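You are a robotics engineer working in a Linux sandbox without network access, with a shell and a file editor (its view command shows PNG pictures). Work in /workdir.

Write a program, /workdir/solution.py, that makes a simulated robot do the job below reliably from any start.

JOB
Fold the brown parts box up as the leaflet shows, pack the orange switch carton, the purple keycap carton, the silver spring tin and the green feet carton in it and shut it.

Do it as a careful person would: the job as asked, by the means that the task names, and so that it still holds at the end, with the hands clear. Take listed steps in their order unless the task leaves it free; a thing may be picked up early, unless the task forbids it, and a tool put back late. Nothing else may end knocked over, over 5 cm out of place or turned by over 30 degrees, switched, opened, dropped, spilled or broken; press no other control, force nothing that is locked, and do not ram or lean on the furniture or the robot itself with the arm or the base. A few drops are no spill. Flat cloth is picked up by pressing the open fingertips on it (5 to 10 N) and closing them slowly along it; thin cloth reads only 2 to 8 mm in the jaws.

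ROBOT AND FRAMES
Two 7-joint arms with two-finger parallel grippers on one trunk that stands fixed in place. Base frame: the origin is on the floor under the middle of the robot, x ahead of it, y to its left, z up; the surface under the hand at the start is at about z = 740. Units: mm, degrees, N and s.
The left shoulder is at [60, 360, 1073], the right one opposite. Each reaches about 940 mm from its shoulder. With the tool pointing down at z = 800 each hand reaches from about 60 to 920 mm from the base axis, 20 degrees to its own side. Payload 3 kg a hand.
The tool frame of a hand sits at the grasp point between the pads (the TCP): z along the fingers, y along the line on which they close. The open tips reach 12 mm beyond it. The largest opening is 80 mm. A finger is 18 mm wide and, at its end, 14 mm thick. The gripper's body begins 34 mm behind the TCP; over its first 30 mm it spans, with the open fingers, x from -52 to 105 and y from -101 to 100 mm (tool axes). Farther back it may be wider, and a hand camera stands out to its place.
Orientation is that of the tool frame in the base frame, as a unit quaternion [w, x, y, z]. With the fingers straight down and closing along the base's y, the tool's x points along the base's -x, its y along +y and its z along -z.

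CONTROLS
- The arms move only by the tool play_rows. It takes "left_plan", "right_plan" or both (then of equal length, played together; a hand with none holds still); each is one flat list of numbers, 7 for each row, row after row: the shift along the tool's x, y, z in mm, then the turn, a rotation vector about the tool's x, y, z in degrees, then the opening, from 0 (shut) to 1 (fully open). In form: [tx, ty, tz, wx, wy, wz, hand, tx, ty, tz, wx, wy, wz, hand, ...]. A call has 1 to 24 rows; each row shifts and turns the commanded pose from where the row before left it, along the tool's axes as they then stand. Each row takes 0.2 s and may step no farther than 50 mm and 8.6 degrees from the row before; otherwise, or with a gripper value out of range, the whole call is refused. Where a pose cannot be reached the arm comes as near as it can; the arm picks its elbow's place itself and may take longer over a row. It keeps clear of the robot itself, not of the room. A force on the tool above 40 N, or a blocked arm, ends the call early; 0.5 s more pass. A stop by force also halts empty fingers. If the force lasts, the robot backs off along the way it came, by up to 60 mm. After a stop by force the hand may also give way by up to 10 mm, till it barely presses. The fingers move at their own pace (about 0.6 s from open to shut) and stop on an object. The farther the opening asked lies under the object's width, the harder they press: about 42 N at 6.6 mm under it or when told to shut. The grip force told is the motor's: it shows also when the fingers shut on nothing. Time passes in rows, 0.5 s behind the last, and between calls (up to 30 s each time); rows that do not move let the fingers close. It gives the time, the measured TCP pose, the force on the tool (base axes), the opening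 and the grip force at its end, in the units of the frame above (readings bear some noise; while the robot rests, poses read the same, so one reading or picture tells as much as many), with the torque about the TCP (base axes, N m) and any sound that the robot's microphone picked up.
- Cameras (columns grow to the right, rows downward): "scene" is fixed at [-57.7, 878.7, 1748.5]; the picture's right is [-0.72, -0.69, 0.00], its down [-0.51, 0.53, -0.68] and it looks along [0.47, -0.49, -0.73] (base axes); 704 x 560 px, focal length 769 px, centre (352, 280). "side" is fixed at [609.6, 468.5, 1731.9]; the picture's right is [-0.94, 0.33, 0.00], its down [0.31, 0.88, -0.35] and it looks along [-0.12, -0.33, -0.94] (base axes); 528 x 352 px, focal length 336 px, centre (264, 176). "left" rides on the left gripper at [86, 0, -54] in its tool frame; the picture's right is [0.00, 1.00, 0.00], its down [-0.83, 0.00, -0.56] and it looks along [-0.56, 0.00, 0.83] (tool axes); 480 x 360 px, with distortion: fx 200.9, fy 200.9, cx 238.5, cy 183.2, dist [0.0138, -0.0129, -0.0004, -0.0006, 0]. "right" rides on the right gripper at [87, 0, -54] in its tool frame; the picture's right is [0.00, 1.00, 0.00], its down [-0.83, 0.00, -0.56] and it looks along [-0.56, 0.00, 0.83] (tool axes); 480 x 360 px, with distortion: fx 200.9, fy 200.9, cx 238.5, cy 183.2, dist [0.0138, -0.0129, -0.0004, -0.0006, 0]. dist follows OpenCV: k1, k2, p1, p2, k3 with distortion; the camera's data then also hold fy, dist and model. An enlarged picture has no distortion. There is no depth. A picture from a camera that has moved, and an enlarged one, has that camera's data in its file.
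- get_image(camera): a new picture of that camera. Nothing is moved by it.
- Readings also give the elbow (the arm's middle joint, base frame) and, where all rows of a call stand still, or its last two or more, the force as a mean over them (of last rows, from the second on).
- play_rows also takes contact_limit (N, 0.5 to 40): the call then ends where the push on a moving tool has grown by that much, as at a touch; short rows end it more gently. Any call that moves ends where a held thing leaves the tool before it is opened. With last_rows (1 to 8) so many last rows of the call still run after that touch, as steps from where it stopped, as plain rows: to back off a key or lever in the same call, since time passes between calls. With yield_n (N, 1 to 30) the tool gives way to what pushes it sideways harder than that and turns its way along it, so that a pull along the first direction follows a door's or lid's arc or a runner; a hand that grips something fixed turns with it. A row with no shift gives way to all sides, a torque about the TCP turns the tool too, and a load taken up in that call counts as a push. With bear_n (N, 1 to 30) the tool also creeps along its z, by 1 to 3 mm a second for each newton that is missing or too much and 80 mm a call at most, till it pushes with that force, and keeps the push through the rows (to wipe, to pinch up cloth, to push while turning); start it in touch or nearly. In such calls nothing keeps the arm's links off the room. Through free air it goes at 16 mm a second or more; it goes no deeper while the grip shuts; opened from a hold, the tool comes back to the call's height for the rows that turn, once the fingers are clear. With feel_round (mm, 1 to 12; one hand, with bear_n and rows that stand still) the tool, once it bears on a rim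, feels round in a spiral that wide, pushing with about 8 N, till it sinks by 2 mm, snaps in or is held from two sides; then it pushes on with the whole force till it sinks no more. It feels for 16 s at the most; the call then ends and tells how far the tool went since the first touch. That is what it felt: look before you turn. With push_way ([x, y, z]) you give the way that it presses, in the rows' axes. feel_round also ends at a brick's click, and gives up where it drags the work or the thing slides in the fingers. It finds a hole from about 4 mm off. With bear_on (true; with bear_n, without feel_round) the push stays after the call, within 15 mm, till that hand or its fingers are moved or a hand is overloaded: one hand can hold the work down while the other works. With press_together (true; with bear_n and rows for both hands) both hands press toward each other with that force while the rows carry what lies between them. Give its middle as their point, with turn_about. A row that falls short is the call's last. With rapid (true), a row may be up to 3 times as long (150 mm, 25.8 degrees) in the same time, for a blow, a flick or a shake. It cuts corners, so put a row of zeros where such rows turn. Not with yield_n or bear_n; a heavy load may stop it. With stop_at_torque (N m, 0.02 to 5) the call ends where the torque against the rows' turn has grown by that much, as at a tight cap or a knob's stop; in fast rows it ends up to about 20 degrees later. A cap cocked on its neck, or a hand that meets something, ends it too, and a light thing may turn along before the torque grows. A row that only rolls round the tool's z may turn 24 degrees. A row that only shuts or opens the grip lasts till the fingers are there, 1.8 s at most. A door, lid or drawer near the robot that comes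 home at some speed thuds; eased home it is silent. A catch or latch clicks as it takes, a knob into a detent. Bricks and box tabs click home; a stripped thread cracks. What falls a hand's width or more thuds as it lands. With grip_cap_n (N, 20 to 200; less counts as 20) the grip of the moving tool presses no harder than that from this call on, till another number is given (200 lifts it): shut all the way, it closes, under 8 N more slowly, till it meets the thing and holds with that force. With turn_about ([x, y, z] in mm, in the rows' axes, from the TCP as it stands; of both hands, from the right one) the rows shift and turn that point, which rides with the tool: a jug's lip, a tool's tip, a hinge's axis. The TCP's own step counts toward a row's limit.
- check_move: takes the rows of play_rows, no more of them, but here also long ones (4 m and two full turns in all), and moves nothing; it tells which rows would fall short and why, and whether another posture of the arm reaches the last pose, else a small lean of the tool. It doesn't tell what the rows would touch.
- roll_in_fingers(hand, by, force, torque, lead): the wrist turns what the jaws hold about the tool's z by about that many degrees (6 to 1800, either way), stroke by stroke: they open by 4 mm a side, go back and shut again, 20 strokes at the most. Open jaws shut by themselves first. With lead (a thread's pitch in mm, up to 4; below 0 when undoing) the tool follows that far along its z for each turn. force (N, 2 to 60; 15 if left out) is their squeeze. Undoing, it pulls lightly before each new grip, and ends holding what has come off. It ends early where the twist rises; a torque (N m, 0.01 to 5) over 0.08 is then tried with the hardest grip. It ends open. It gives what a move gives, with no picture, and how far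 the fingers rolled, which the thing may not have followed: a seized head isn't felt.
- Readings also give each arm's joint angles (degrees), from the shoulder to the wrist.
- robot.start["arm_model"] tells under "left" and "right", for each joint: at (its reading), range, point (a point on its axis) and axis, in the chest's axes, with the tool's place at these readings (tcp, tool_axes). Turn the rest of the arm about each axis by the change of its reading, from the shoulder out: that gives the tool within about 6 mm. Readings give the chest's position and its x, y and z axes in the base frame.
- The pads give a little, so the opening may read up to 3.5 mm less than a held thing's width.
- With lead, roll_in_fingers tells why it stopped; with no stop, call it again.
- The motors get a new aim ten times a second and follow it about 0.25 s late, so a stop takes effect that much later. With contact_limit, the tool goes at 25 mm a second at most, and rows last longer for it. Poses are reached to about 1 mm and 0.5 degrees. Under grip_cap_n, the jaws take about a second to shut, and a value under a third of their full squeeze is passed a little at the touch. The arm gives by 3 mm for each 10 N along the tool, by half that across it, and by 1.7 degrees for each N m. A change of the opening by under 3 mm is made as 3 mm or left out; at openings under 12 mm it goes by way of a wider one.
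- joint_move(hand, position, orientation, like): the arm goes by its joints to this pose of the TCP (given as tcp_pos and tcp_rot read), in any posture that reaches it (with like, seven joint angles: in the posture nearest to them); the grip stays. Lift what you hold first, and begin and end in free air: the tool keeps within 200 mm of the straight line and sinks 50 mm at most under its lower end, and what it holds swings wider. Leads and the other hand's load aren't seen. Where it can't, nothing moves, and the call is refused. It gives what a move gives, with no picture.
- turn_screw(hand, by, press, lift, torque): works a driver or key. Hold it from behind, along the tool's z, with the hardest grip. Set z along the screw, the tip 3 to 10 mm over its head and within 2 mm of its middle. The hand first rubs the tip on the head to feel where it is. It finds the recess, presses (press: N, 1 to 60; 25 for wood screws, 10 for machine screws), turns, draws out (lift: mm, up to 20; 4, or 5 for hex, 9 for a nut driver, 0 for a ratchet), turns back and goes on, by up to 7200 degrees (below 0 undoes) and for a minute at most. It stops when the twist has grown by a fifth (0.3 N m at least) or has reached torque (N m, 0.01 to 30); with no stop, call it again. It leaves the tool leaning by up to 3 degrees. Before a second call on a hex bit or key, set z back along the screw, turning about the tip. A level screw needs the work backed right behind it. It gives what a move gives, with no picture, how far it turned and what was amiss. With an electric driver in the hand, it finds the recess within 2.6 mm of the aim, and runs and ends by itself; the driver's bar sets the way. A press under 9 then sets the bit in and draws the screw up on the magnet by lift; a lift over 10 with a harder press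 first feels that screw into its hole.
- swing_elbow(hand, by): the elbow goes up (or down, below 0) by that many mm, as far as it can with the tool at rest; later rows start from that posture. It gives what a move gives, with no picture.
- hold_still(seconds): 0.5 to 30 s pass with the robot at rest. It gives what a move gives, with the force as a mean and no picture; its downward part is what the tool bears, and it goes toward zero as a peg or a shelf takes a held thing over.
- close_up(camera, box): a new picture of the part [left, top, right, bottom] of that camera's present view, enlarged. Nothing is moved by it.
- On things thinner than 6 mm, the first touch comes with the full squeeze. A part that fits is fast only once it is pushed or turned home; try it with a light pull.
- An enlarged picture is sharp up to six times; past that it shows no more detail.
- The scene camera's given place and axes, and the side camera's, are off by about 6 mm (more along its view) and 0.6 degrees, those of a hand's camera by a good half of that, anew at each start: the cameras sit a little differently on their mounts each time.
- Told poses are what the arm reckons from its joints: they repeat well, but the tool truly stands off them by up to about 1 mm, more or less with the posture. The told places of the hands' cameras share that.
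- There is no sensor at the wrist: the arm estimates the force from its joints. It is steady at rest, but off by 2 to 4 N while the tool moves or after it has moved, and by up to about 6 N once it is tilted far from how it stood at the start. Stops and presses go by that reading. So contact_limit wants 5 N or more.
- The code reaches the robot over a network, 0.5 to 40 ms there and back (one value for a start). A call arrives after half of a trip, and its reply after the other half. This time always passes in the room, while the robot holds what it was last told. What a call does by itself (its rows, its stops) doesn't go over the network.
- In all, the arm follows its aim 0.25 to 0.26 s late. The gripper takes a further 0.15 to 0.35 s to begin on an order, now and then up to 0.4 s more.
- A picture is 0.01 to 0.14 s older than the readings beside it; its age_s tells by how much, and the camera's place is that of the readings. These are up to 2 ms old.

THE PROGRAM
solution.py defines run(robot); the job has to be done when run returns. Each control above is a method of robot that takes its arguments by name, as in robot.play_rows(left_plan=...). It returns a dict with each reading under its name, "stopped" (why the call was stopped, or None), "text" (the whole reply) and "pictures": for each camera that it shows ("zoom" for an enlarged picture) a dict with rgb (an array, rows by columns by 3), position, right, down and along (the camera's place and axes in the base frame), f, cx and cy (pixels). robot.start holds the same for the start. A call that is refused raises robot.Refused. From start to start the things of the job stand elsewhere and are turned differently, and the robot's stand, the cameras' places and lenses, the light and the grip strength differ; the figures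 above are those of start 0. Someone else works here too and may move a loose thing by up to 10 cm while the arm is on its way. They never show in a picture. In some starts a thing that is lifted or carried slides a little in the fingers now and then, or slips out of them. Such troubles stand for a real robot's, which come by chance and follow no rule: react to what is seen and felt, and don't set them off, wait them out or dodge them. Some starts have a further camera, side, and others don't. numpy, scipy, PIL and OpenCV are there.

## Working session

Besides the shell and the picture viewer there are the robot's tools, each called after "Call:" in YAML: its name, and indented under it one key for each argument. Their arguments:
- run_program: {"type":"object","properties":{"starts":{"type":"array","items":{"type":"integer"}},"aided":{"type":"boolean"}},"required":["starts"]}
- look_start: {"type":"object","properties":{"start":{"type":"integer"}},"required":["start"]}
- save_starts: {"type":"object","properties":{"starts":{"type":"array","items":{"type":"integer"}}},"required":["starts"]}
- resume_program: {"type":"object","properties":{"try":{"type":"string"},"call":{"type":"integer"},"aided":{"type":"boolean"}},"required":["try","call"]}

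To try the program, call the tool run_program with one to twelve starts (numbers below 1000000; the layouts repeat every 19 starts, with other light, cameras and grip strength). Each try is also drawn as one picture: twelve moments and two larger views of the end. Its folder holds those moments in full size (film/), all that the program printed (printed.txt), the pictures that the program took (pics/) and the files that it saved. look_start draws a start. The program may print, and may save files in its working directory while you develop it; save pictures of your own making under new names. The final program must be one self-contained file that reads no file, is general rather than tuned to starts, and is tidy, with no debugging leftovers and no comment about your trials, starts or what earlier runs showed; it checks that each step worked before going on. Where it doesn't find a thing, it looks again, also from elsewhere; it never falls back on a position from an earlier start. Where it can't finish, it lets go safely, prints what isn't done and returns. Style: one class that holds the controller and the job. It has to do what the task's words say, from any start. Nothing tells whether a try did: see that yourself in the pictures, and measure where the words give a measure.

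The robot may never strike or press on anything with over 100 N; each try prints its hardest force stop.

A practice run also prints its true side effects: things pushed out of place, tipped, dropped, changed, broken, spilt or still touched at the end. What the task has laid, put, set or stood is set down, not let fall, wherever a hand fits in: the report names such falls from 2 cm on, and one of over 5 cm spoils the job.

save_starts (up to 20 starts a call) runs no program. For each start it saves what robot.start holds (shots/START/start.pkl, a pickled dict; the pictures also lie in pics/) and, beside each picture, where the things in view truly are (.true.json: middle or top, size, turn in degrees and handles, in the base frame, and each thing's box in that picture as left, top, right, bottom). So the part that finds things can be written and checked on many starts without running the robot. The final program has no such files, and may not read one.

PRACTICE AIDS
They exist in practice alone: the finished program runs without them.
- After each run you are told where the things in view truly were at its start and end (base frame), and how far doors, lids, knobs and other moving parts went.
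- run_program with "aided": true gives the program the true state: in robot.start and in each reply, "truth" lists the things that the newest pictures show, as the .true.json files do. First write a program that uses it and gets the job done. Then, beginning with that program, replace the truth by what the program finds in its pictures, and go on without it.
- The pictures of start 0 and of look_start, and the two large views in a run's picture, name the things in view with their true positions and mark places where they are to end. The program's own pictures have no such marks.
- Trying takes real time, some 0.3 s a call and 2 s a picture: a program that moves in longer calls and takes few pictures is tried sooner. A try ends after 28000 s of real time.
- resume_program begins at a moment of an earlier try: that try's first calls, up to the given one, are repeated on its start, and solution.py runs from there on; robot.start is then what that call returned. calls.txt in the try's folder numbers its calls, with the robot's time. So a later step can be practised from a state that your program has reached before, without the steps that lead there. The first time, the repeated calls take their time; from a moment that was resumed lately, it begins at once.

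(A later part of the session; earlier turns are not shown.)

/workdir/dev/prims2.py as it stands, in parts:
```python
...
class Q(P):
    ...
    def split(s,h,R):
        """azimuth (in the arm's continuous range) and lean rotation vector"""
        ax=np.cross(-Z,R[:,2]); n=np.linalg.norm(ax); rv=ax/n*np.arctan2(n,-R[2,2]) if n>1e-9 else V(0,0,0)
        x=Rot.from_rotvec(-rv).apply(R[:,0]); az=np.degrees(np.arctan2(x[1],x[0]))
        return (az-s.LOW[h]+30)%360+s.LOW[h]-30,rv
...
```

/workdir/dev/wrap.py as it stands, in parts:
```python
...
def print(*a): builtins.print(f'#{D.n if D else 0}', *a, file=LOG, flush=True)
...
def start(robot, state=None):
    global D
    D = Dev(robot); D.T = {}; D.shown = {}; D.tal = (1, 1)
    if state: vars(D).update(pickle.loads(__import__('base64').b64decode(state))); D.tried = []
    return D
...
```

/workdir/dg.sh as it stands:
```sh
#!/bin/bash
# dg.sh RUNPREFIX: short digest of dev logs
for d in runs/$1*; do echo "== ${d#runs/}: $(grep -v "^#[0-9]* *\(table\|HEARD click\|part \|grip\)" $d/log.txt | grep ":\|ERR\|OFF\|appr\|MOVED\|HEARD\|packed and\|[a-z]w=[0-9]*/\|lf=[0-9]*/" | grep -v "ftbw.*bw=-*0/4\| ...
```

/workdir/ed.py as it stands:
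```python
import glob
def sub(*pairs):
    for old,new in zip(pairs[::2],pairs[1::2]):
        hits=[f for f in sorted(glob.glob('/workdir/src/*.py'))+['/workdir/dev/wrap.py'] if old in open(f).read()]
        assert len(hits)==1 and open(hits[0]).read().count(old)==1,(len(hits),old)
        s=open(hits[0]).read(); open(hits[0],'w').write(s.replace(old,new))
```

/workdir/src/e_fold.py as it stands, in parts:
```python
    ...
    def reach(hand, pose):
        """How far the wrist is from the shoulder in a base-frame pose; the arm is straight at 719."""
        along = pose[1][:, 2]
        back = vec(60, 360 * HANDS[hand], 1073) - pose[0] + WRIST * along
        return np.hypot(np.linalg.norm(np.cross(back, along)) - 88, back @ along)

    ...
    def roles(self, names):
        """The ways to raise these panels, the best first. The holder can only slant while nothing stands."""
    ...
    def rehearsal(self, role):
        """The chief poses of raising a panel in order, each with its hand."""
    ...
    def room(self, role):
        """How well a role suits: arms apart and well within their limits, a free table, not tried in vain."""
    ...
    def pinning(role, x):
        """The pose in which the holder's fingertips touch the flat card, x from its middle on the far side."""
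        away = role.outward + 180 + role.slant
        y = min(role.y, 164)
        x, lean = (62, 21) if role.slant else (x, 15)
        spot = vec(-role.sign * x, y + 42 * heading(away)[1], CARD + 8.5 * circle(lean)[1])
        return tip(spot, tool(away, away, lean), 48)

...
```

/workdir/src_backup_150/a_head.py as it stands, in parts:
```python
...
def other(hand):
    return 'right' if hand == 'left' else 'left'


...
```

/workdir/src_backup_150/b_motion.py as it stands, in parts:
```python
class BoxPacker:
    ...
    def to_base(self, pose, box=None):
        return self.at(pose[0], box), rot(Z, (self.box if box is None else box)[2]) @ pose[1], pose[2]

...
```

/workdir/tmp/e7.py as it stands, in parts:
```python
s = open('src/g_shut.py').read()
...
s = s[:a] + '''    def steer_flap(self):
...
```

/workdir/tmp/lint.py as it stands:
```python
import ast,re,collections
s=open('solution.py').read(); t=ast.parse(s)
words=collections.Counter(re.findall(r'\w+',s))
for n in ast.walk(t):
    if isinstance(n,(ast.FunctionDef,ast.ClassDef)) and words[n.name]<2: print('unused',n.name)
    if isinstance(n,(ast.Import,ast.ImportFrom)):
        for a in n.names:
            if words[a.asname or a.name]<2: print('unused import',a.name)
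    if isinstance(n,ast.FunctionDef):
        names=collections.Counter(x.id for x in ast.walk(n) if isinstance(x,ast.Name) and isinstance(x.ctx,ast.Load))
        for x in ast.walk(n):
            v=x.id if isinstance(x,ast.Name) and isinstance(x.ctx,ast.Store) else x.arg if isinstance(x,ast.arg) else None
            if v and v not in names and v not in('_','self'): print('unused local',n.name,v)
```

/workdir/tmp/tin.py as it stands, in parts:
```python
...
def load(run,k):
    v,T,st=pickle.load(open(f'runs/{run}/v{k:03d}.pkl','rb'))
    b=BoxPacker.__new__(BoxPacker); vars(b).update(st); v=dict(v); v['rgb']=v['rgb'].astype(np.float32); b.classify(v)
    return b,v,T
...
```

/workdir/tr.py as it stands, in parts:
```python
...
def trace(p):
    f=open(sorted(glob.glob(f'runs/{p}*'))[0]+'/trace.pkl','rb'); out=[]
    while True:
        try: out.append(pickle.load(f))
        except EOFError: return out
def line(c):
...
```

```bash
cd /workdir && ./dg.sh 156
```

```text
== 156_start4008: #364 v56 rtllw [455,179,269]  llw=90/95|#510 MOVED silver [ 374. -161.  753.] [ 429. -191.  753.] -64.0 0|#510 pack the silver spring tin: the silver spring tin has moved|#609 v114 ltlo [498,148,336]  bw=14/88 lid=94 lf=86|#609 The box is folded, packed and shut.|
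== 156_start5006: #410 v60 rtrlw [456,180,-89]  rlw=91/97|#454 MOVED orange [ 456. -127.  754.] [ 454. -164.  754.] -44.0 0|#454 pack the orange switch carton: the orange switch carton has moved|#611 v114 ltlo [499,152,-24]  bw=15/88 lid=94/89 lf=85|#611 The box is folded, packed and shut.|
== 156_start7001: #35 raise a side: stopped in row 2 (left hand): the force on the tool passed its limit at 40 N (the readings are from after the st|#95   appr l v18 [ 0.1 -2.8  0.3] [477 492]|#278   appr r v42 [-1.2  3.4 -0. ] [400 405]|#515   appr r v87 [ 0.8  2.8 -0.1] [344 417]|#617 v112 ltlo [498,149,-23]  bw=15/88 lid=95/89 lf=84/90|#617 The box is folded, packed and shut.|
== 156_start7006: #363 v56 rtllw [454,194,-91]  llw=90/96|#588 v108 ltlo [500,154,-25]  bw=14/88 lid=94 lf=86|#588 The box is folded, packed and shut.|
```

```bash
cd /workdir && python3 - <<'E'
from tr import *
for run in ('156_start7001','156_start5006','151_start7001'):
  print(run)
  for c in trace(run):
    if 27<=c['n']<=36 and c['control']=='play_rows':
        b=c['box']; B=Rot.from_euler('z',-b[2],degrees=True).as_matrix(); r=c['reply']
        print(line(c)[:110], '| L', (B@np.array(r['left_wrist_force'])).round(), B@(np.array(r['left_tcp_pos'])-c['aim']['left'][0]), r['left_joint angles'][3::2])
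E
grep lift runs/156_start7001/log.txt; grep "^#.*v12\|^#.*v8 \|v16" runs/156_start7001/log.txt
```

```text
156_start7001
#27 pin l3 [-62 -1 10] lag[0.3 -0.4 0.2] w48.0 F[-1 1 0] | L [-1.  1.  0.] [ 0.3 -0.4  0.2] [146.4, 3.4]
#28 pin l5 [-62 -1 6] lag[0.1 -0.1 1.8] w47.8 F[-0 -0 7] | L [-0. -0.  7.] [ 0.1 -0.1  1.8] [146.2, 3.0]
#29 pin l5 [-62 -1 -3] lag[0 -0 9.9] w47.8 F[4 -3 30] | L [ 4. -3. 30.] [ 0.  -0.   9.9] [146.1, 2.9]
#30 pin l1 [-62 -1 -3] lag[0 -0 9.9] w47.8 F[4 -3 30] | L [ 4. -3. 30.] [ 0.  -0.   9.9] [146.1, 2.9]
#31 hover r2 [151 35 76] lag[0.8 0.2 -0.2] w80.0 F[-0 -0 -0] | L [ 4. -2. 29.] [ 0.  -0.   9.9] [146.1, 2.9]
#32 lift_edge r3 [112 35 7] lag[-0.1 -0.4 0.6] w80.0 F[-0 -0 -2] | L [ 4. -3. 29.] [-0.1  0.   9.9] [146.1, 2.9]
#33 lift_edge r7 [112 35 0] lag[0.2 -0.6 3.9] w80.0 F[4 1 8] | L [ 3. -3. 30.] [-0.1  0.   9.9] [146.1, 2.9]
#34 lift_edge r14 [101 35 3] lag[2.4 0.2 1.3] w80.0 F[11 1 4] | L [ 1. -2. 28.] [-0.9  0.1 10. ] [145.9, 3.0]
#35 lift_edge r13 [88 35 31] lag[14 0.4 -26.4] w80.0 F[-0 0 1] stopped:stopped in row 2 (left hand): the force | L [-1. -0.  4.] [-2.7  0.4 10.3] [145.9, 3.2]
#36 let_go l1 [-62 -1 -3] lag[-2.5 0.4 10.4] w79.8 F[-0 1 0] | L [-0.  1.  0.] [-2.5  0.4 10.4] [145.9, 3.3]
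156_start5006
#28 pin r3 [62 1 10] lag[0.2 0.3 0.3] w48.0 F[-0 0 -0] | L [-2.  0.  2.] [-0.3 -0.2 -0.2] [132.8, 34.0]
#29 pin r5 [62 1 6] lag[0 -0.3 1] w48.0 F[-1 0 1] | L [-2.  0.  2.] [-0.1 -0.2 -0.2] [132.8, 34.0]
#30 pin r5 [62 1 -3] lag[-0.5 -0.3 9.2] w48.0 F[5 1 18] | L [-2.  0.  2.] [ 0.2 -0.2  0.1] [132.8, 34.0]
#31 pin r2 [62 1 -5] lag[-0.6 -0.3 11.2] w48.0 F[6 1 22] | L [-2.  0.  2.] [ 0.2 -0.2  0.1] [132.8, 34.0]
#32 hover l2 [-151 -35 76] lag[0.1 -0.5 -0.1] w80.1 F[-3 -0 1] | L [-3. -0.  1.] [ 0.1 -0.5 -0.1] [137.8, 28.3]
#33 lift_edge l3 [-112 -35 7] lag[0.9 -0.4 0.3] w80.1 F[-3 -1 2] | L [-3. -1.  2.] [ 0.9 -0.4  0.3] [139.6, 18.6]
#34 lift_edge l7 [-112 -35 0] lag[0.2 -0.3 2] w79.9 F[-1 0 5] | L [-1.  0.  5.] [ 0.2 -0.3  2. ] [139.2, 18.3]
#35 lift_edge l12 [-101 -35 1] lag[-4.3 -0.9 1.1] w80.1 F[-17 -1 2] | L [-17.  -1.   2.] [-4.3 -0.9  1.1] [140.1, 17.5]
#36 lift_edge l13 [-90 -35 31] lag[-3.3 -1.4 3.3] w80.1 F[-16 -4 9] | L [-16.  -4.   9.] [-3.3 -1.4  3.3] [143.8, 19.6]
151_start7001
#27 pin l3 [-62 -1 10] lag[-0.2 -0.4 -0.7] w48.0 F[-0 1 0] | L [-0.  1.  0.] [-0.2 -0.4 -0.7] [146.2, 3.9]
#28 pin l5 [-62 -1 6] lag[0.3 -0 1.7] w47.8 F[0 -1 7] | L [ 0. -1.  7.] [ 0.3 -0.   1.7] [146.2, 3.2]
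#29 pin l5 [-62 -1 -3] lag[0.2 0.1 9.8] w47.8 F[5 -4 30] | L [ 5. -4. 30.] [0.2 0.1 9.8] [146.1, 3.1]
#30 pin l1 [-62 -1 -3] lag[0.2 0.1 9.8] w47.8 F[5 -4 30] | L [ 5. -4. 30.] [0.2 0.1 9.8] [146.1, 3.1]
#31 hover r2 [151 35 76] lag[0.2 0.5 0] w80.0 F[-0 1 0] | L [ 5. -4. 31.] [0.2 0.1 9.8] [146.1, 3.1]
#32 lift_edge r3 [112 35 7] lag[0.7 0.1 0.3] w80.0 F[-0 1 -1] | L [ 5. -3. 30.] [0.2 0.1 9.8] [146.1, 3.1]
#33 lift_edge r7 [112 35 0] lag[0.2 0 3.8] w80.0 F[4 1 8] | L [ 4. -3. 30.] [0.2 0.1 9.8] [146.1, 3.1]
#34 lift_edge r14 [101 35 3] lag[2.2 0.7 1.4] w80.0 F[10 2 4] | L [ 2. -2. 29.] [-1.2 -0.  10. ] [145.9, 3.2]
#35 lift_edge r13 [88 35 31] lag[3.9 1 0.8] w80.2 F[13 4 3] | L [-3. -1. 27.] [-3.4  0.   9.8] [145.7, 3.3]
#36 lift_edge r11 [131 35 10] lag[-0.6 -0 0.9] w44.0 F[0 1 -0] | L [-2. -2. 28.] [-3.4  0.   9.8] [145.8, 3.3]
#30   lift r rs 90 60 35
#120   lift r rs 270 0 0
#18 v8 survey [469,262,-133] 
#46 v12 ras [471,265,-132] 
#91 v16 ras [472,267,-132]  ls=83
```

```bash
cd /workdir && cat > tmp/roles4.py <<'E'
import pickle,sys,glob,numpy as np,cv2
exec(''.join(open(f).read() for f in sorted(glob.glob('src/*.py'))))
st=pickle.load(open('shots/0/start.pkl','rb')) if glob.glob('shots/0/start.pkl') else None
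if st: print([j['range'] for j in st['arm_model']['left']['joints']] if 'joints' in st['arm_model']['left'] else st['arm_model']['left'].keys())
L={}
for d in sorted(glob.glob('runs/1[3-5]*')):
    f=[x for x in glob.glob(d+'/s[0-9]*.pkl') if 15<int(x.split('/s')[-1][:-4])<23]
    if f and len(glob.glob(d+'/v*.pkl'))>60: L[int(d.split('start')[1])%19]=f[0]
for k in sorted(L):
    b=BoxPacker.__new__(BoxPacker); vars(b).update(pickle.load(open(L[k],'rb'))); b.tried=[]
    out=[]
    for r in b.roles(['left side','right side'])[:3]:
        h=other(r.worker); mv=[(hh,b.to_base(p)) for hh,p in b.rehearsal(r)[2:]]
        hold=b.reach(h,b.to_base(b.pinning(r,68))); hold2=b.reach(h,b.to_base(b.pinning(r,30)))
        w=[b.reach(hh,p) for hh,p in mv if hh!=h]
        out.append(f"{r.worker[0]} {r.name[0]}s {r.camera} {r.slant} {r.y}: {b.room(r):.0f} h{min(hold,hold2):.0f} w{min(w):.0f}-{max(w):.0f}")
    print(k,' | '.join(out))
E
PYTHONPATH=$PYTHONPATH:. python3 tmp/roles4.py
```

```text
dict_keys(['at', 'range', 'point', 'axis', 'slides', 'tcp', 'tool_axes'])
0 r ls 270 60 -35: 67 h517 w589-638 | l rs 90 60 35: 35 h626 w505-630 | l rs 270 60 35: 26 h626 w505-630
1 l rs 90 60 35: 213 h521 w396-474 | r ls 270 60 -35: 206 h390 w390-513 | r ls 90 60 -35: 196 h390 w390-513
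2 r rs 270 -60 -35: 170 h372 w678-713 | r rs 90 -60 -35: 157 h372 w678-713 | r rs 270 0 0: 55 h326 w712-746
3 r ls 270 60 -35: 67 h532 w584-630 | r ls 90 60 -35: -9 h532 w584-630 | l rs 90 60 35: -32 h618 w519-645
4 r rs 270 -60 -35: 215 h479 w489-538 | r rs 270 60 35: 214 h380 w556-600 | l ls 270 -60 35: 212 h528 w404-446
5 l ls 270 -60 35: 210 h675 w378-463 | l ls 90 -60 35: 209 h675 w378-463 | r rs 270 -60 -35: 152 h491 w692-719
6 l rs 90 60 35: 216 h635 w462-531 | r ls 270 60 -35: 213 h452 w500-622 | r ls 90 60 -35: 207 h452 w500-622
7 l ls 270 60 -35: 211 h578 w407-425 | l ls 270 0 0: 203 h519 w442-459 | l ls 90 60 -35: 201 h578 w407-425
8 r rs 270 -60 -35: 212 h365 w655-678 | r rs 90 -60 -35: 201 h365 w655-678 | r rs 270 0 0: 84 h315 w690-712
9 r rs 90 60 35: 200 h364 w438-561 | l ls 270 60 -35: 200 h567 w367-460 | r rs 270 60 35: 190 h364 w438-561
10 l rs 90 60 35: 124 h537 w481-603 | r ls 270 60 -35: 115 h488 w485-544 | l rs 270 60 35: 112 h537 w481-603
11 l rs 90 60 35: 143 h615 w424-542 | r ls 270 60 -35: 136 h428 w526-620 | l rs 270 60 35: 130 h615 w424-542
12 r ls 270 60 -35: 69 h589 w562-605 | l rs 90 60 35: 67 h592 w577-703 | l rs 270 60 35: 58 h592 w577-703
13 r rs 270 -60 -35: 101 h312 w623-638 | r rs 90 -60 -35: 91 h312 w623-638 | r rs 270 0 0: -95 h261 w658-673
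14 r rs 270 -60 -35: 215 h408 w566-594 | r rs 90 -60 -35: 208 h408 w566-594 | r rs 270 0 0: 192 h347 w601-627
15 r rs 270 -60 -35: 149 h336 w505-592 | l rs 90 60 35: 132 h406 w503-624 | l rs 270 60 35: 120 h406 w503-624
16 r rs 270 -60 -35: 204 h357 w424-500 | r rs 90 -60 -35: 202 h357 w424-500 | l ls 270 -60 35: 85 h496 w296-325
17 l rs 90 60 35: 203 h562 w387-477 | r ls 270 60 -35: 195 h383 w436-557 | r ls 90 60 -35: 183 h383 w436-557
18 r rs 90 60 35: 55 h524 w598-638 | l ls 270 60 -35: 54 h625 w508-633 | l ls 90 60 -35: 46 h625 w508-633
```

```bash
cd /workdir && python3 - <<'E'
import pickle,glob
from tr import *
st=pickle.load(open('shots/0/start.pkl','rb')); print(st['arm_model']['left']['range'])
for d in sorted(glob.glob('runs/130*')+glob.glob('runs/149*')+glob.glob('runs/156*')):
    T=trace(d[5:]); c=[c for c in T if c['who'][0]=='pin' and c['control']=='play_rows'][2]; h='left' if 'left_plan' in c['args'] else 'right'; r=c['reply']
    print(int(d.split('start')[1])%19,h[0],round(np.linalg.norm(r[h+'_wrist_force'])),round(r[h+'_tcp_pos'][2]-c['aim'][h][0][2],1),np.round(r[h+'_joint angles']).astype(int),end=' ; ')
E
```

```text
[[-164.0, 164.0], [-99.0, 99.0], [-164.0, 164.0], [6.0, 174.0], [-164.0, 164.0], [-33.0, 179.0], [-209.0, 119.0]]
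0 l 23 9.0 [ -34   47   38  115  -17   40 -113] ; 1 r 23 9.5 [ 21  47  28 114  -6  14 -59] ; 2 l 28 9.1 [ -40   32   38  145    6   13 -107] ; 3 l 26 9.2 [ -31   49   38  112  -18   42 -113] ; 8 l 30 9.0 [ -41   31   38  146    6   15 -113] ; 12 l 21 9.0 [ -20   56   38   96  -19   50 -113] ; 13 l 32 9.0 [ -46   26   40  156   15   12 -125] ; 15 l 30 9.4 [ -3  37  45 149  39 -17 -84] ; 17 r 20 9.1 [ 32  50  23 104   0  17 -58] ; 18 l 26 9.0 [ -30   47   37  113  -16   42 -118] ; 1 r 23 9.3 [ 22  46  28 114  -4  13 -60] ; 4 l 29 9.0 [ -26   42   38  123  -15   37 -119] ; 5 r 15 9.9 [ 24  68  21  67 -11  31 -35] ; 6 r 21 9.2 [ 22  61  29  83  -8  36 -75] ; 7 r 19 8.7 [   2   55   37  100  -15   42 -101] ; 9 r 21 9.3 [ 31  51  26 103  -5  18 -57] ; 10 r 18 9.1 [ 46  46   7 110 -18   3   8] ; 11 r 19 9.2 [ 44  57  17  89 -11  17 -22] ; 14 l 28 9.0 [ -33   33   35  138   -2   25 -120] ; 16 l 32 9.1 [ -34   28   37  148   -6   25 -132] ; 18 l 23 9.0 [ -30   46   37  114  -15   42 -119] ; 9 r 19 9.2 [ 30  51  26 103  -5  18 -57] ; 9 l 31 9.9 [ -38   32   38  146   22    3 -100] ; 14 l 24 8.5 [ -36   34   38  138   -7   26 -118] ; 
```

```bash
cd /workdir && python3 - <<'E'
from ed import sub
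sub('''        cramped = 3 * max(0, 50 - apart) + 3 * max(0, strain) + 0.1 * max(strain, -100) + 10 * crowded
''','''        folded = max(0, 420 - self.reach(other(role.worker), last[other(role.worker)]))
        cramped = 3 * max(0, 50 - apart) + 3 * max(0, strain) + 0.1 * max(strain, -100) + 10 * crowded + 0.15 * folded
''')
E
PYTHONPATH=$PYTHONPATH:. python3 tmp/roles4.py | cut -d'|' -f1,2 | grep "^4 \|^9 \|^15 \|^1 \|^6 \|^17 "; cat src/*.py > solution.py && python3 -m py_compile solution.py && awk 'length>120' solution.py && python3 tmp/lint.py | tr '\n' ';'; cp solution.py solution_157.py; rm -rf src_backup_157; cp -r src src_backup_157
```

```text
1 l rs 90 60 35: 213 h521 w396-474 | r ls 270 60 -35: 202 h390 w390-513 
4 r rs 270 -60 -35: 215 h479 w489-538 | l ls 270 -60 35: 212 h528 w404-446 
6 l rs 90 60 35: 216 h635 w462-531 | r ls 270 60 -35: 213 h452 w500-622 
9 l ls 270 60 -35: 200 h567 w367-460 | r rs 90 60 35: 192 h364 w438-561 
15 r rs 270 -60 -35: 137 h336 w505-592 | l rs 90 60 35: 130 h406 w503-624 
17 l rs 90 60 35: 203 h562 w387-477 | r ls 270 60 -35: 190 h383 w436-557 
unused run;unused __init__;unused local play plan;unused local play plan;unused local search_part mask;unused local search_part mask;
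```

Call:
run_program:
  starts: [8010,8011,8012,8013,8014,8015,8016,8017,8018,8019]

```text
start 8010: the program ran to its end; ended at 976 s after 588 calls; force stops 0; side effects: none; picture: runs/157_start8010/film.png
truly, at the start (base frame, mm): brown parts box middle [491.0, 319.0, 741.0], turned 23.0 degrees; orange switch carton middle [462.0, -117.0, 754.0], turned 15.0 degrees; brown parts box inside top [490.0, 320.0, 743.0], turned 23.0 degrees; purple keycap carton middle [570.0, -171.0, 753.0], turned 8.0 degrees; silver spring tin middle [473.0, -192.0, 753.0], turned 12.0 degrees; green feet carton middle [559.0, -96.0, 753.0], turned 18.0 degrees; blue order tray middle [514.0, -145.0, 746.0], turned 12.0 degrees; brown parts box front wall middle [524.0, 239.0, 741.0], turned to -0.0 degrees (shut 90.0, open 0.0); brown parts box wall top middle [535.0, 214.0, 741.0], turned to -0.0 degrees (shut 90.0, open 0.0); brown parts box back wall middle [457.0, 398.0, 741.0], turned to -0.0 degrees (shut 90.0, open 0.0); brown parts box right side middle [602.0, 366.0, 741.0], turned to 0.0 degrees (shut 90.0, open 0.0); brown parts box right front ear middle [636.0, 285.0, 741.0], turned to -0.0 degrees (shut 90.0, open 0.0); brown parts box inner wall middle [546.0, 188.0, 741.0], turned to -0.0 degrees (shut 90.0, open 0.0); brown parts box left side middle [379.0, 272.0, 741.0], turned to 0.0 degrees (shut 90.0, open 0.0); brown parts box right back ear middle [569.0, 445.0, 741.0], turned to 0.0 degrees (shut 90.0, open 0.0); brown parts box left front ear middle [413.0, 191.0, 741.0], turned to -0.0 degrees (shut 90.0, open 0.0)
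truly, at the end (base frame, mm): brown parts box middle [497.0, 149.0, 741.0], turned -24.0 degrees; orange switch carton middle [507.0, 171.0, 753.0], turned -24.0 degrees; brown parts box inside top [498.0, 151.0, 743.0], turned -24.0 degrees; purple keycap carton middle [488.0, 130.0, 752.0], turned -25.0 degrees; silver spring tin middle [555.0, 121.0, 752.0], turned 13.0 degrees; green feet carton middle [437.0, 175.0, 752.0], turned -114.0 degrees; brown parts box wall top middle [473.0, 96.0, 791.0], turned to 87.4 degrees (shut 90.0, open 0.0); brown parts box right front ear middle [535.0, 68.0, 766.0], turned to 89.6 degrees (shut 90.0, open 0.0); brown parts box front wall middle [472.0, 93.0, 766.0], turned to 89.4 degrees (shut 90.0, open 0.0); brown parts box inner wall middle [475.0, 99.0, 767.0], turned to 91.8 degrees (shut 90.0, open 0.0); brown parts box lid flap middle [477.0, 103.0, 765.0], turned to 84.4 degrees (shut 90.0, open 0.0); brown parts box lid middle [500.0, 156.0, 788.0], turned to 95.3 degrees (shut 90.0, open 0.0); brown parts box right lid wing middle [583.0, 116.0, 770.0], turned to 89.6 degrees (shut 90.0, open 0.0); brown parts box right side middle [585.0, 110.0, 766.0], turned to 89.8 degrees (shut 90.0, open 0.0); brown parts box left front ear middle [412.0, 123.0, 766.0], turned to 89.6 degrees (shut 90.0, open 0.0); brown parts box left back ear middle [458.0, 231.0, 766.0], turned to 89.5 degrees (shut 90.0, open 0.0)
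truly, parts that move: brown parts box front wall turns from 90 (shut) to 0 (open) degrees: -0 at the start, -0 to 91.1 on the way, 89.4 at the end; brown parts box wall top turns from 90 (shut) to 0 (open) degrees: -0 at the start, -0 to 93.9 on the way, 87.4 at the end; brown parts box back wall turns from 90 (shut) to 0 (open) degrees: -0 at the start, -1.1 to 91.3 on the way, 87.6 at the end; brown parts box right side turns from 90 (shut) to 0 (open) degrees: 0 at the start, 0 to 138.5 on the way, 89.8 at the end; brown parts box right front ear turns from 90 (shut) to 0 (open) degrees: -0 at the start, -8.1 to 144 on the way, 89.6 at the end; brown parts box inner wall turns from 90 (shut) to 0 (open) degrees: -0 at the start, -0 to 109.9 on the way, 91.8 at the end; brown parts box left side turns from 90 (shut) to 0 (open) degrees: 0 at the start, 0 to 140.1 on the way, 89.8 at the end; brown parts box right back ear turns from 90 (shut) to 0 (open) degrees: 0 at the start, -8.1 to 145.9 on the way, 89.6 at the end
The box is folded, packed and shut.

start 8011: the program ran to its end; ended at 999 s after 590 calls; force stops 0; side effects: none; picture: runs/157_start8011/film.png
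truly, at the start (base frame, mm): brown parts box middle [597.0, 182.0, 741.0], turned -14.0 degrees; orange switch carton middle [589.0, -191.0, 754.0], turned -155.0 degrees; brown parts box inside top [597.0, 184.0, 743.0], turned -14.0 degrees; purple keycap carton middle [473.0, -156.0, 753.0], turned -162.0 degrees; silver spring tin middle [565.0, -119.0, 753.0], turned -158.0 degrees; green feet carton middle [496.0, -229.0, 753.0], turned -152.0 degrees; blue order tray middle [533.0, -173.0, 746.0], turned -158.0 degrees; brown parts box back wall middle [617.0, 266.0, 741.0], turned to -0.0 degrees (shut 90.0, open 0.0); brown parts box lid middle [637.0, 345.0, 741.0], turned to -0.0 degrees (shut 90.0, open 0.0); brown parts box left back ear middle [500.0, 294.0, 741.0], turned to 0.0 degrees (shut 90.0, open 0.0); brown parts box left lid wing middle [531.0, 374.0, 741.0], turned to 0.0 degrees (shut 90.0, open 0.0); brown parts box left side middle [479.0, 211.0, 741.0], turned to 0.0 degrees (shut 90.0, open 0.0); brown parts box right back ear middle [735.0, 237.0, 741.0], turned to 0.0 degrees (shut 90.0, open 0.0); brown parts box right lid wing middle [744.0, 321.0, 741.0], turned to 0.0 degrees (shut 90.0, open 0.0); brown parts box lid flap middle [655.0, 419.0, 741.0], turned to 0.0 degrees (shut 90.0, open 0.0); brown parts box right side middle [714.0, 153.0, 741.0], turned to 0.0 degrees (shut 90.0, open 0.0)
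truly, at the end (base frame, mm): brown parts box middle [501.0, 150.0, 741.0], turned -24.0 degrees; orange switch carton middle [512.0, 174.0, 753.0], turned 155.0 degrees; brown parts box inside top [502.0, 151.0, 743.0], turned -24.0 degrees; purple keycap carton middle [492.0, 133.0, 752.0], turned 155.0 degrees; silver spring tin middle [559.0, 122.0, 752.0], turned -158.0 degrees; green feet carton middle [442.0, 177.0, 752.0], turned 66.0 degrees; brown parts box wall top middle [477.0, 96.0, 791.0], turned to 88.9 degrees (shut 90.0, open 0.0); brown parts box right front ear middle [538.0, 69.0, 766.0], turned to 89.6 degrees (shut 90.0, open 0.0); brown parts box front wall middle [476.0, 93.0, 766.0], turned to 89.4 degrees (shut 90.0, open 0.0); brown parts box inner wall middle [479.0, 100.0, 767.0], turned to 90.3 degrees (shut 90.0, open 0.0); brown parts box lid flap middle [480.0, 104.0, 767.0], turned to 85.5 degrees (shut 90.0, open 0.0); brown parts box lid middle [504.0, 156.0, 789.0], turned to 94.2 degrees (shut 90.0, open 0.0); brown parts box right lid wing middle [587.0, 116.0, 771.0], turned to 90.7 degrees (shut 90.0, open 0.0); brown parts box right side middle [589.0, 110.0, 766.0], turned to 89.5 degrees (shut 90.0, open 0.0); brown parts box left front ear middle [416.0, 124.0, 766.0], turned to 89.6 degrees (shut 90.0, open 0.0); brown parts box left back ear middle [462.0, 231.0, 766.0], turned to 89.4 degrees (shut 90.0, open 0.0)
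truly, parts that move: brown parts box back wall turns from 90 (shut) to 0 (open) degrees: -0 at the start, -1 to 90.8 on the way, 87.5 at the end; brown parts box lid turns from 90 (shut) to 0 (open) degrees: -0 at the start, -0.4 to 94.2 on the way, 94.2 at the end; brown parts box left back ear turns from 90 (shut) to 0 (open) degrees: 0 at the start, -6.7 to 145.3 on the way, 89.4 at the end; brown parts box left lid wing turns from 90 (shut) to 0 (open) degrees: 0 at the start, 0 to 153.4 on the way, 90.1 at the end; brown parts box left side turns from 90 (shut) to 0 (open) degrees: 0 at the start, 0 to 137.8 on the way, 89.5 at the end; brown parts box right back ear turns from 90 (shut) to 0 (open) degrees: 0 at the start, -11.2 to 145.6 on the way, 89.4 at the end; brown parts box right lid wing turns from 90 (shut) to 0 (open) degrees: 0 at the start, 0 to 154.8 on the way, 90.7 at the end; brown parts box lid flap turns from 90 (shut) to 0 (open) degrees: 0 at the start, 0 to 120.1 on the way, 85.5 at the end
The box is folded, packed and shut.

start 8012: the program ran to its end; ended at 981 s after 589 calls; force stops 0; side effects: none; picture: runs/157_start8012/film.png
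truly, at the start (base frame, mm): brown parts box middle [464.0, 283.0, 741.0], turned -43.0 degrees; orange switch carton middle [452.0, -113.0, 754.0], turned -62.0 degrees; brown parts box inside top [465.0, 284.0, 743.0], turned -43.0 degrees; purple keycap carton middle [423.0, -231.0, 753.0], turned -69.0 degrees; silver spring tin middle [381.0, -140.0, 753.0], turned -65.0 degrees; green feet carton middle [494.0, -204.0, 753.0], turned -59.0 degrees; blue order tray middle [436.0, -169.0, 746.0], turned -65.0 degrees; brown parts box right side middle [553.0, 201.0, 741.0], turned to 0.0 degrees (shut 90.0, open 0.0); brown parts box right back ear middle [611.0, 264.0, 741.0], turned to 0.0 degrees (shut 90.0, open 0.0); brown parts box right front ear middle [493.0, 137.0, 741.0], turned to -0.0 degrees (shut 90.0, open 0.0); teal t-shirt middle [479.0, -486.0, 786.0], its own corners (two of the hem, then the upper outer ends) [[577.0, -529.0, 742.0], [545.0, -510.0, 741.0], [576.0, -446.0, 770.0], [575.0, -460.0, 744.0]], the middle of its top edge [420.0, -465.0, 819.0], 12% lying open; brown parts box right lid wing middle [660.0, 333.0, 741.0], turned to 0.0 degrees (shut 90.0, open 0.0); brown parts box back wall middle [523.0, 346.0, 741.0], turned to -0.0 degrees (shut 90.0, open 0.0); brown parts box front wall middle [405.0, 220.0, 741.0], turned to -0.0 degrees (shut 90.0, open 0.0); parts box leaflet middle [901.0, 177.0, 873.0], turned -81.0 degrees; brown parts box wall top middle [387.0, 199.0, 741.0], turned to -0.0 degrees (shut 90.0, open 0.0)
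truly, at the end (base frame, mm): brown parts box middle [498.0, 148.0, 741.0], turned -24.0 degrees; orange switch carton middle [507.0, 173.0, 753.0], turned 156.0 degrees; purple keycap carton middle [489.0, 130.0, 752.0], turned -24.0 degrees; green feet carton middle [440.0, 175.0, 752.0], turned -114.0 degrees; brown parts box wall top middle [475.0, 95.0, 791.0], turned to 88.4 degrees (shut 90.0, open 0.0); brown parts box front wall middle [473.0, 92.0, 766.0], turned to 89.4 degrees (shut 90.0, open 0.0); brown parts box lid flap middle [478.0, 102.0, 770.0], turned to 86.7 degrees (shut 90.0, open 0.0); brown parts box inner wall middle [476.0, 98.0, 767.0], turned to 90.8 degrees (shut 90.0, open 0.0); brown parts box lid middle [501.0, 155.0, 790.0], turned to 92.9 degrees (shut 90.0, open 0.0); brown parts box right lid wing middle [584.0, 116.0, 772.0], turned to 90.6 degrees (shut 90.0, open 0.0); brown parts box right side middle [587.0, 110.0, 766.0], turned to 89.3 degrees (shut 90.0, open 0.0); brown parts box left front ear middle [413.0, 122.0, 766.0], turned to 89.6 degrees (shut 90.0, open 0.0); brown parts box left back ear middle [458.0, 230.0, 766.0], turned to 89.4 degrees (shut 90.0, open 0.0); brown parts box back wall middle [523.0, 206.0, 766.0], turned to 87.4 degrees (shut 90.0, open 0.0); brown parts box right back ear middle [585.0, 174.0, 766.0], turned to 89.4 degrees (shut 90.0, open 0.0); brown parts box left lid wing middle [416.0, 189.0, 772.0], turned to 91.0 degrees (shut 90.0, open 0.0)
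truly, parts that move: brown parts box right side turns from 90 (shut) to 0 (open) degrees: 0 at the start, 0 to 138.4 on the way, 89.3 at the end; brown parts box right back ear turns from 90 (shut) to 0 (open) degrees: 0 at the start, -8 to 145.3 on the way, 89.4 at the end; brown parts box right front ear turns from 90 (shut) to 0 (open) degrees: -0 at the start, -8.1 to 144.8 on the way, 89.6 at the end; brown parts box right lid wing turns from 90 (shut) to 0 (open) degrees: 0 at the start, 0 to 153.7 on the way, 90.6 at the end; brown parts box back wall turns from 90 (shut) to 0 (open) degrees: -0 at the start, -1.1 to 90.6 on the way, 87.4 at the end; brown parts box front wall turns from 90 (shut) to 0 (open) degrees: -0 at the start, -0 to 91.2 on the way, 89.4 at the end; brown parts box wall top turns from 90 (shut) to 0 (open) degrees: -0 at the start, -0 to 93.5 on the way, 88.4 at the end; brown parts box lid turns from 90 (shut) to 0 (open) degrees: -0 at the start, -0.6 to 92.9 on the way, 92.9 at the end
The box is folded, packed and shut.

start 8013: the program ran to its end; ended at 994 s after 588 calls; force stops 0; side effects: none; picture: runs/157_start8013/film.png
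truly, at the start (base frame, mm): brown parts box middle [527.0, 214.0, 741.0], turned -62.0 degrees; orange switch carton middle [463.0, -165.0, 754.0], turned 113.0 degrees; brown parts box inside top [528.0, 215.0, 743.0], turned -62.0 degrees; purple keycap carton middle [502.0, -50.0, 753.0], turned 106.0 degrees; silver spring tin middle [536.0, -144.0, 753.0], turned 110.0 degrees; green feet carton middle [429.0, -71.0, 753.0], turned 116.0 degrees; brown parts box left side middle [470.0, 321.0, 741.0], turned to 0.0 degrees (shut 90.0, open 0.0); brown parts box left front ear middle [392.0, 280.0, 741.0], turned to -0.0 degrees (shut 90.0, open 0.0); brown parts box front wall middle [450.0, 174.0, 741.0], turned to -0.0 degrees (shut 90.0, open 0.0); brown parts box wall top middle [426.0, 161.0, 741.0], turned to -0.0 degrees (shut 90.0, open 0.0); brown parts box left back ear middle [545.0, 361.0, 741.0], turned to 0.0 degrees (shut 90.0, open 0.0); brown parts box inner wall middle [402.0, 148.0, 741.0], turned to -0.0 degrees (shut 90.0, open 0.0); brown parts box back wall middle [603.0, 255.0, 741.0], turned to -0.0 degrees (shut 90.0, open 0.0); brown parts box left lid wing middle [625.0, 391.0, 741.0], turned to 0.0 degrees (shut 90.0, open 0.0); brown parts box right side middle [584.0, 107.0, 741.0], turned to 0.0 degrees (shut 90.0, open 0.0); brown parts box right front ear middle [506.0, 66.0, 741.0], turned to -0.0 degrees (shut 90.0, open 0.0)
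truly, at the end (base frame, mm): brown parts box middle [498.0, 155.0, 741.0], turned -24.0 degrees; orange switch carton middle [507.0, 179.0, 753.0], turned -24.0 degrees; brown parts box inside top [498.0, 157.0, 743.0], turned -24.0 degrees; purple keycap carton middle [488.0, 136.0, 752.0], turned 156.0 degrees; silver spring tin middle [555.0, 126.0, 752.0], turned 111.0 degrees; green feet carton middle [439.0, 183.0, 752.0], turned 66.0 degrees; brown parts box wall top middle [474.0, 102.0, 791.0], turned to 88.0 degrees (shut 90.0, open 0.0); brown parts box right front ear middle [535.0, 74.0, 766.0], turned to 89.6 degrees (shut 90.0, open 0.0); brown parts box front wall middle [472.0, 99.0, 766.0], turned to 89.4 degrees (shut 90.0, open 0.0); brown parts box inner wall middle [475.0, 105.0, 767.0], turned to 91.1 degrees (shut 90.0, open 0.0); brown parts box lid flap middle [477.0, 109.0, 768.0], turned to 86.2 degrees (shut 90.0, open 0.0); brown parts box lid middle [501.0, 162.0, 789.0], turned to 93.5 degrees (shut 90.0, open 0.0); brown parts box right lid wing middle [583.0, 122.0, 771.0], turned to 90.3 degrees (shut 90.0, open 0.0); brown parts box right side middle [586.0, 116.0, 766.0], turned to 89.4 degrees (shut 90.0, open 0.0); blue order tray middle [483.0, -110.0, 746.0], turned 110.0 degrees; brown parts box left front ear middle [412.0, 130.0, 766.0], turned to 89.6 degrees (shut 90.0, open 0.0)
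truly, parts that move: brown parts box left side turns from 90 (shut) to 0 (open) degrees: 0 at the start, 0 to 140.3 on the way, 89.4 at the end; brown parts box left front ear turns from 90 (shut) to 0 (open) degrees: -0 at the start, -11.9 to 144.7 on the way, 89.6 at the end; brown parts box front wall turns from 90 (shut) to 0 (open) degrees: -0 at the start, -0 to 91.1 on the way, 89.4 at the end; brown parts box wall top turns from 90 (shut) to 0 (open) degrees: -0 at the start, -0 to 94 on the way, 88 at the end; brown parts box left back ear turns from 90 (shut) to 0 (open) degrees: 0 at the start, -11.9 to 145.3 on the way, 89.5 at the end; brown parts box inner wall turns from 90 (shut) to 0 (open) degrees: -0 at the start, -0 to 109.9 on the way, 91.1 at the end; brown parts box back wall turns from 90 (shut) to 0 (open) degrees: -0 at the start, -1 to 91.3 on the way, 87.5 at the end; brown parts box left lid wing turns from 90 (shut) to 0 (open) degrees: 0 at the start, 0 to 154.4 on the way, 90.8 at the end
The box is folded, packed and shut.

start 8014: the program ran to its end; ended at 984 s after 588 calls; force stops 0; side effects: none; picture: runs/157_start8014/film.png
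truly, at the start (base frame, mm): brown parts box middle [456.0, 42.0, 741.0], turned -15.0 degrees; orange switch carton middle [457.0, -306.0, 754.0], turned 79.0 degrees; brown parts box inside top [457.0, 44.0, 743.0], turned -15.0 degrees; purple keycap carton middle [553.0, -231.0, 753.0], turned 72.0 degrees; silver spring tin middle [529.0, -328.0, 753.0], turned 76.0 degrees; green feet carton middle [480.0, -208.0, 753.0], turned 82.0 degrees; teal t-shirt middle [479.0, -636.0, 786.0], its own corners (two of the hem, then the upper outer ends) [[578.0, -679.0, 742.0], [545.0, -660.0, 741.0], [576.0, -596.0, 770.0], [575.0, -610.0, 744.0]], the middle of its top edge [420.0, -615.0, 819.0], 12% lying open; blue order tray middle [504.0, -271.0, 746.0], turned 76.0 degrees; brown parts box left side middle [339.0, 74.0, 741.0], turned to 0.0 degrees (shut 90.0, open 0.0); brown parts box front wall middle [433.0, -41.0, 741.0], turned to -0.0 degrees (shut 90.0, open 0.0); brown parts box back wall middle [479.0, 125.0, 741.0], turned to -0.0 degrees (shut 90.0, open 0.0); brown parts box left front ear middle [316.0, -10.0, 741.0], turned to -0.0 degrees (shut 90.0, open 0.0); brown parts box left back ear middle [362.0, 157.0, 741.0], turned to 0.0 degrees (shut 90.0, open 0.0); brown parts box wall top middle [426.0, -68.0, 741.0], turned to -0.0 degrees (shut 90.0, open 0.0); brown parts box inner wall middle [419.0, -94.0, 741.0], turned to -0.0 degrees (shut 90.0, open 0.0); brown parts box right side middle [573.0, 10.0, 741.0], turned to 0.0 degrees (shut 90.0, open 0.0)
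truly, at the end (base frame, mm): brown parts box middle [499.0, 148.0, 741.0], turned -24.0 degrees; orange switch carton middle [512.0, 170.0, 753.0], turned -24.0 degrees; brown parts box inside top [500.0, 150.0, 743.0], turned -24.0 degrees; purple keycap carton middle [491.0, 130.0, 752.0], turned -24.0 degrees; silver spring tin middle [556.0, 121.0, 752.0], turned 78.0 degrees; green feet carton middle [442.0, 173.0, 752.0], turned -114.0 degrees; brown parts box wall top middle [475.0, 95.0, 791.0], turned to 87.1 degrees (shut 90.0, open 0.0); brown parts box right front ear middle [537.0, 68.0, 766.0], turned to 89.6 degrees (shut 90.0, open 0.0); brown parts box front wall middle [474.0, 92.0, 766.0], turned to 89.4 degrees (shut 90.0, open 0.0); brown parts box lid flap middle [478.0, 103.0, 770.0], turned to 86.8 degrees (shut 90.0, open 0.0); brown parts box inner wall middle [477.0, 98.0, 767.0], turned to 92.1 degrees (shut 90.0, open 0.0); brown parts box right lid wing middle [585.0, 115.0, 772.0], turned to 90.4 degrees (shut 90.0, open 0.0); brown parts box lid middle [502.0, 155.0, 790.0], turned to 92.8 degrees (shut 90.0, open 0.0); brown parts box right side middle [587.0, 109.0, 766.0], turned to 89.4 degrees (shut 90.0, open 0.0); brown parts box left front ear middle [413.0, 123.0, 766.0], turned to 89.6 degrees (shut 90.0, open 0.0); brown parts box left back ear middle [459.0, 230.0, 766.0], turned to 89.4 degrees (shut 90.0, open 0.0)
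truly, parts that move: brown parts box left side turns from 90 (shut) to 0 (open) degrees: 0 at the start, 0 to 139.2 on the way, 89.4 at the end; brown parts box front wall turns from 90 (shut) to 0 (open) degrees: -0 at the start, -0 to 91.2 on the way, 89.4 at the end; brown parts box back wall turns from 90 (shut) to 0 (open) degrees: -0 at the start, -1.1 to 90.7 on the way, 87.4 at the end; brown parts box left front ear turns from 90 (shut) to 0 (open) degrees: -0 at the start, -9.6 to 144.8 on the way, 89.6 at the end; brown parts box left back ear turns from 90 (shut) to 0 (open) degrees: 0 at the start, -9.6 to 145.2 on the way, 89.4 at the end; brown parts box wall top turns from 90 (shut) to 0 (open) degrees: -0 at the start, -0 to 92 on the way, 87.1 at the end; brown parts box inner wall turns from 90 (shut) to 0 (open) degrees: -0 at the start, -0 to 108.8 on the way, 92.1 at the end; brown parts box right side turns from 90 (shut) to 0 (open) degrees: 0 at the start, 0 to 137.8 on the way, 89.4 at the end
The box is folded, packed and shut.

start 8015: the program ran to its end; ended at 989 s after 590 calls; force stops 0; side effects: none; picture: runs/157_start8015/film.png
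truly, at the start (base frame, mm): brown parts box middle [435.0, 203.0, 741.0], turned -80.0 degrees; orange switch carton middle [447.0, -159.0, 754.0], turned 101.0 degrees; brown parts box inside top [436.0, 204.0, 743.0], turned -80.0 degrees; purple keycap carton middle [508.0, -54.0, 753.0], turned 94.0 degrees; silver spring tin middle [522.0, -153.0, 753.0], turned 98.0 degrees; green feet carton middle [432.0, -60.0, 753.0], turned 104.0 degrees; brown parts box back wall middle [520.0, 218.0, 741.0], turned to -0.0 degrees (shut 90.0, open 0.0); brown parts box left back ear middle [499.0, 337.0, 741.0], turned to 0.0 degrees (shut 90.0, open 0.0); brown parts box lid middle [600.0, 231.0, 741.0], turned to -0.0 degrees (shut 90.0, open 0.0); brown parts box left lid wing middle [584.0, 340.0, 741.0], turned to 0.0 degrees (shut 90.0, open 0.0); brown parts box left side middle [415.0, 323.0, 741.0], turned to 0.0 degrees (shut 90.0, open 0.0); brown parts box lid flap middle [675.0, 244.0, 741.0], turned to 0.0 degrees (shut 90.0, open 0.0); brown parts box right back ear middle [539.0, 98.0, 741.0], turned to 0.0 degrees (shut 90.0, open 0.0); brown parts box front wall middle [350.0, 189.0, 741.0], turned to -0.0 degrees (shut 90.0, open 0.0); brown parts box left front ear middle [328.0, 308.0, 741.0], turned to -0.0 degrees (shut 90.0, open 0.0); brown parts box right lid wing middle [621.0, 123.0, 741.0], turned to 0.0 degrees (shut 90.0, open 0.0)
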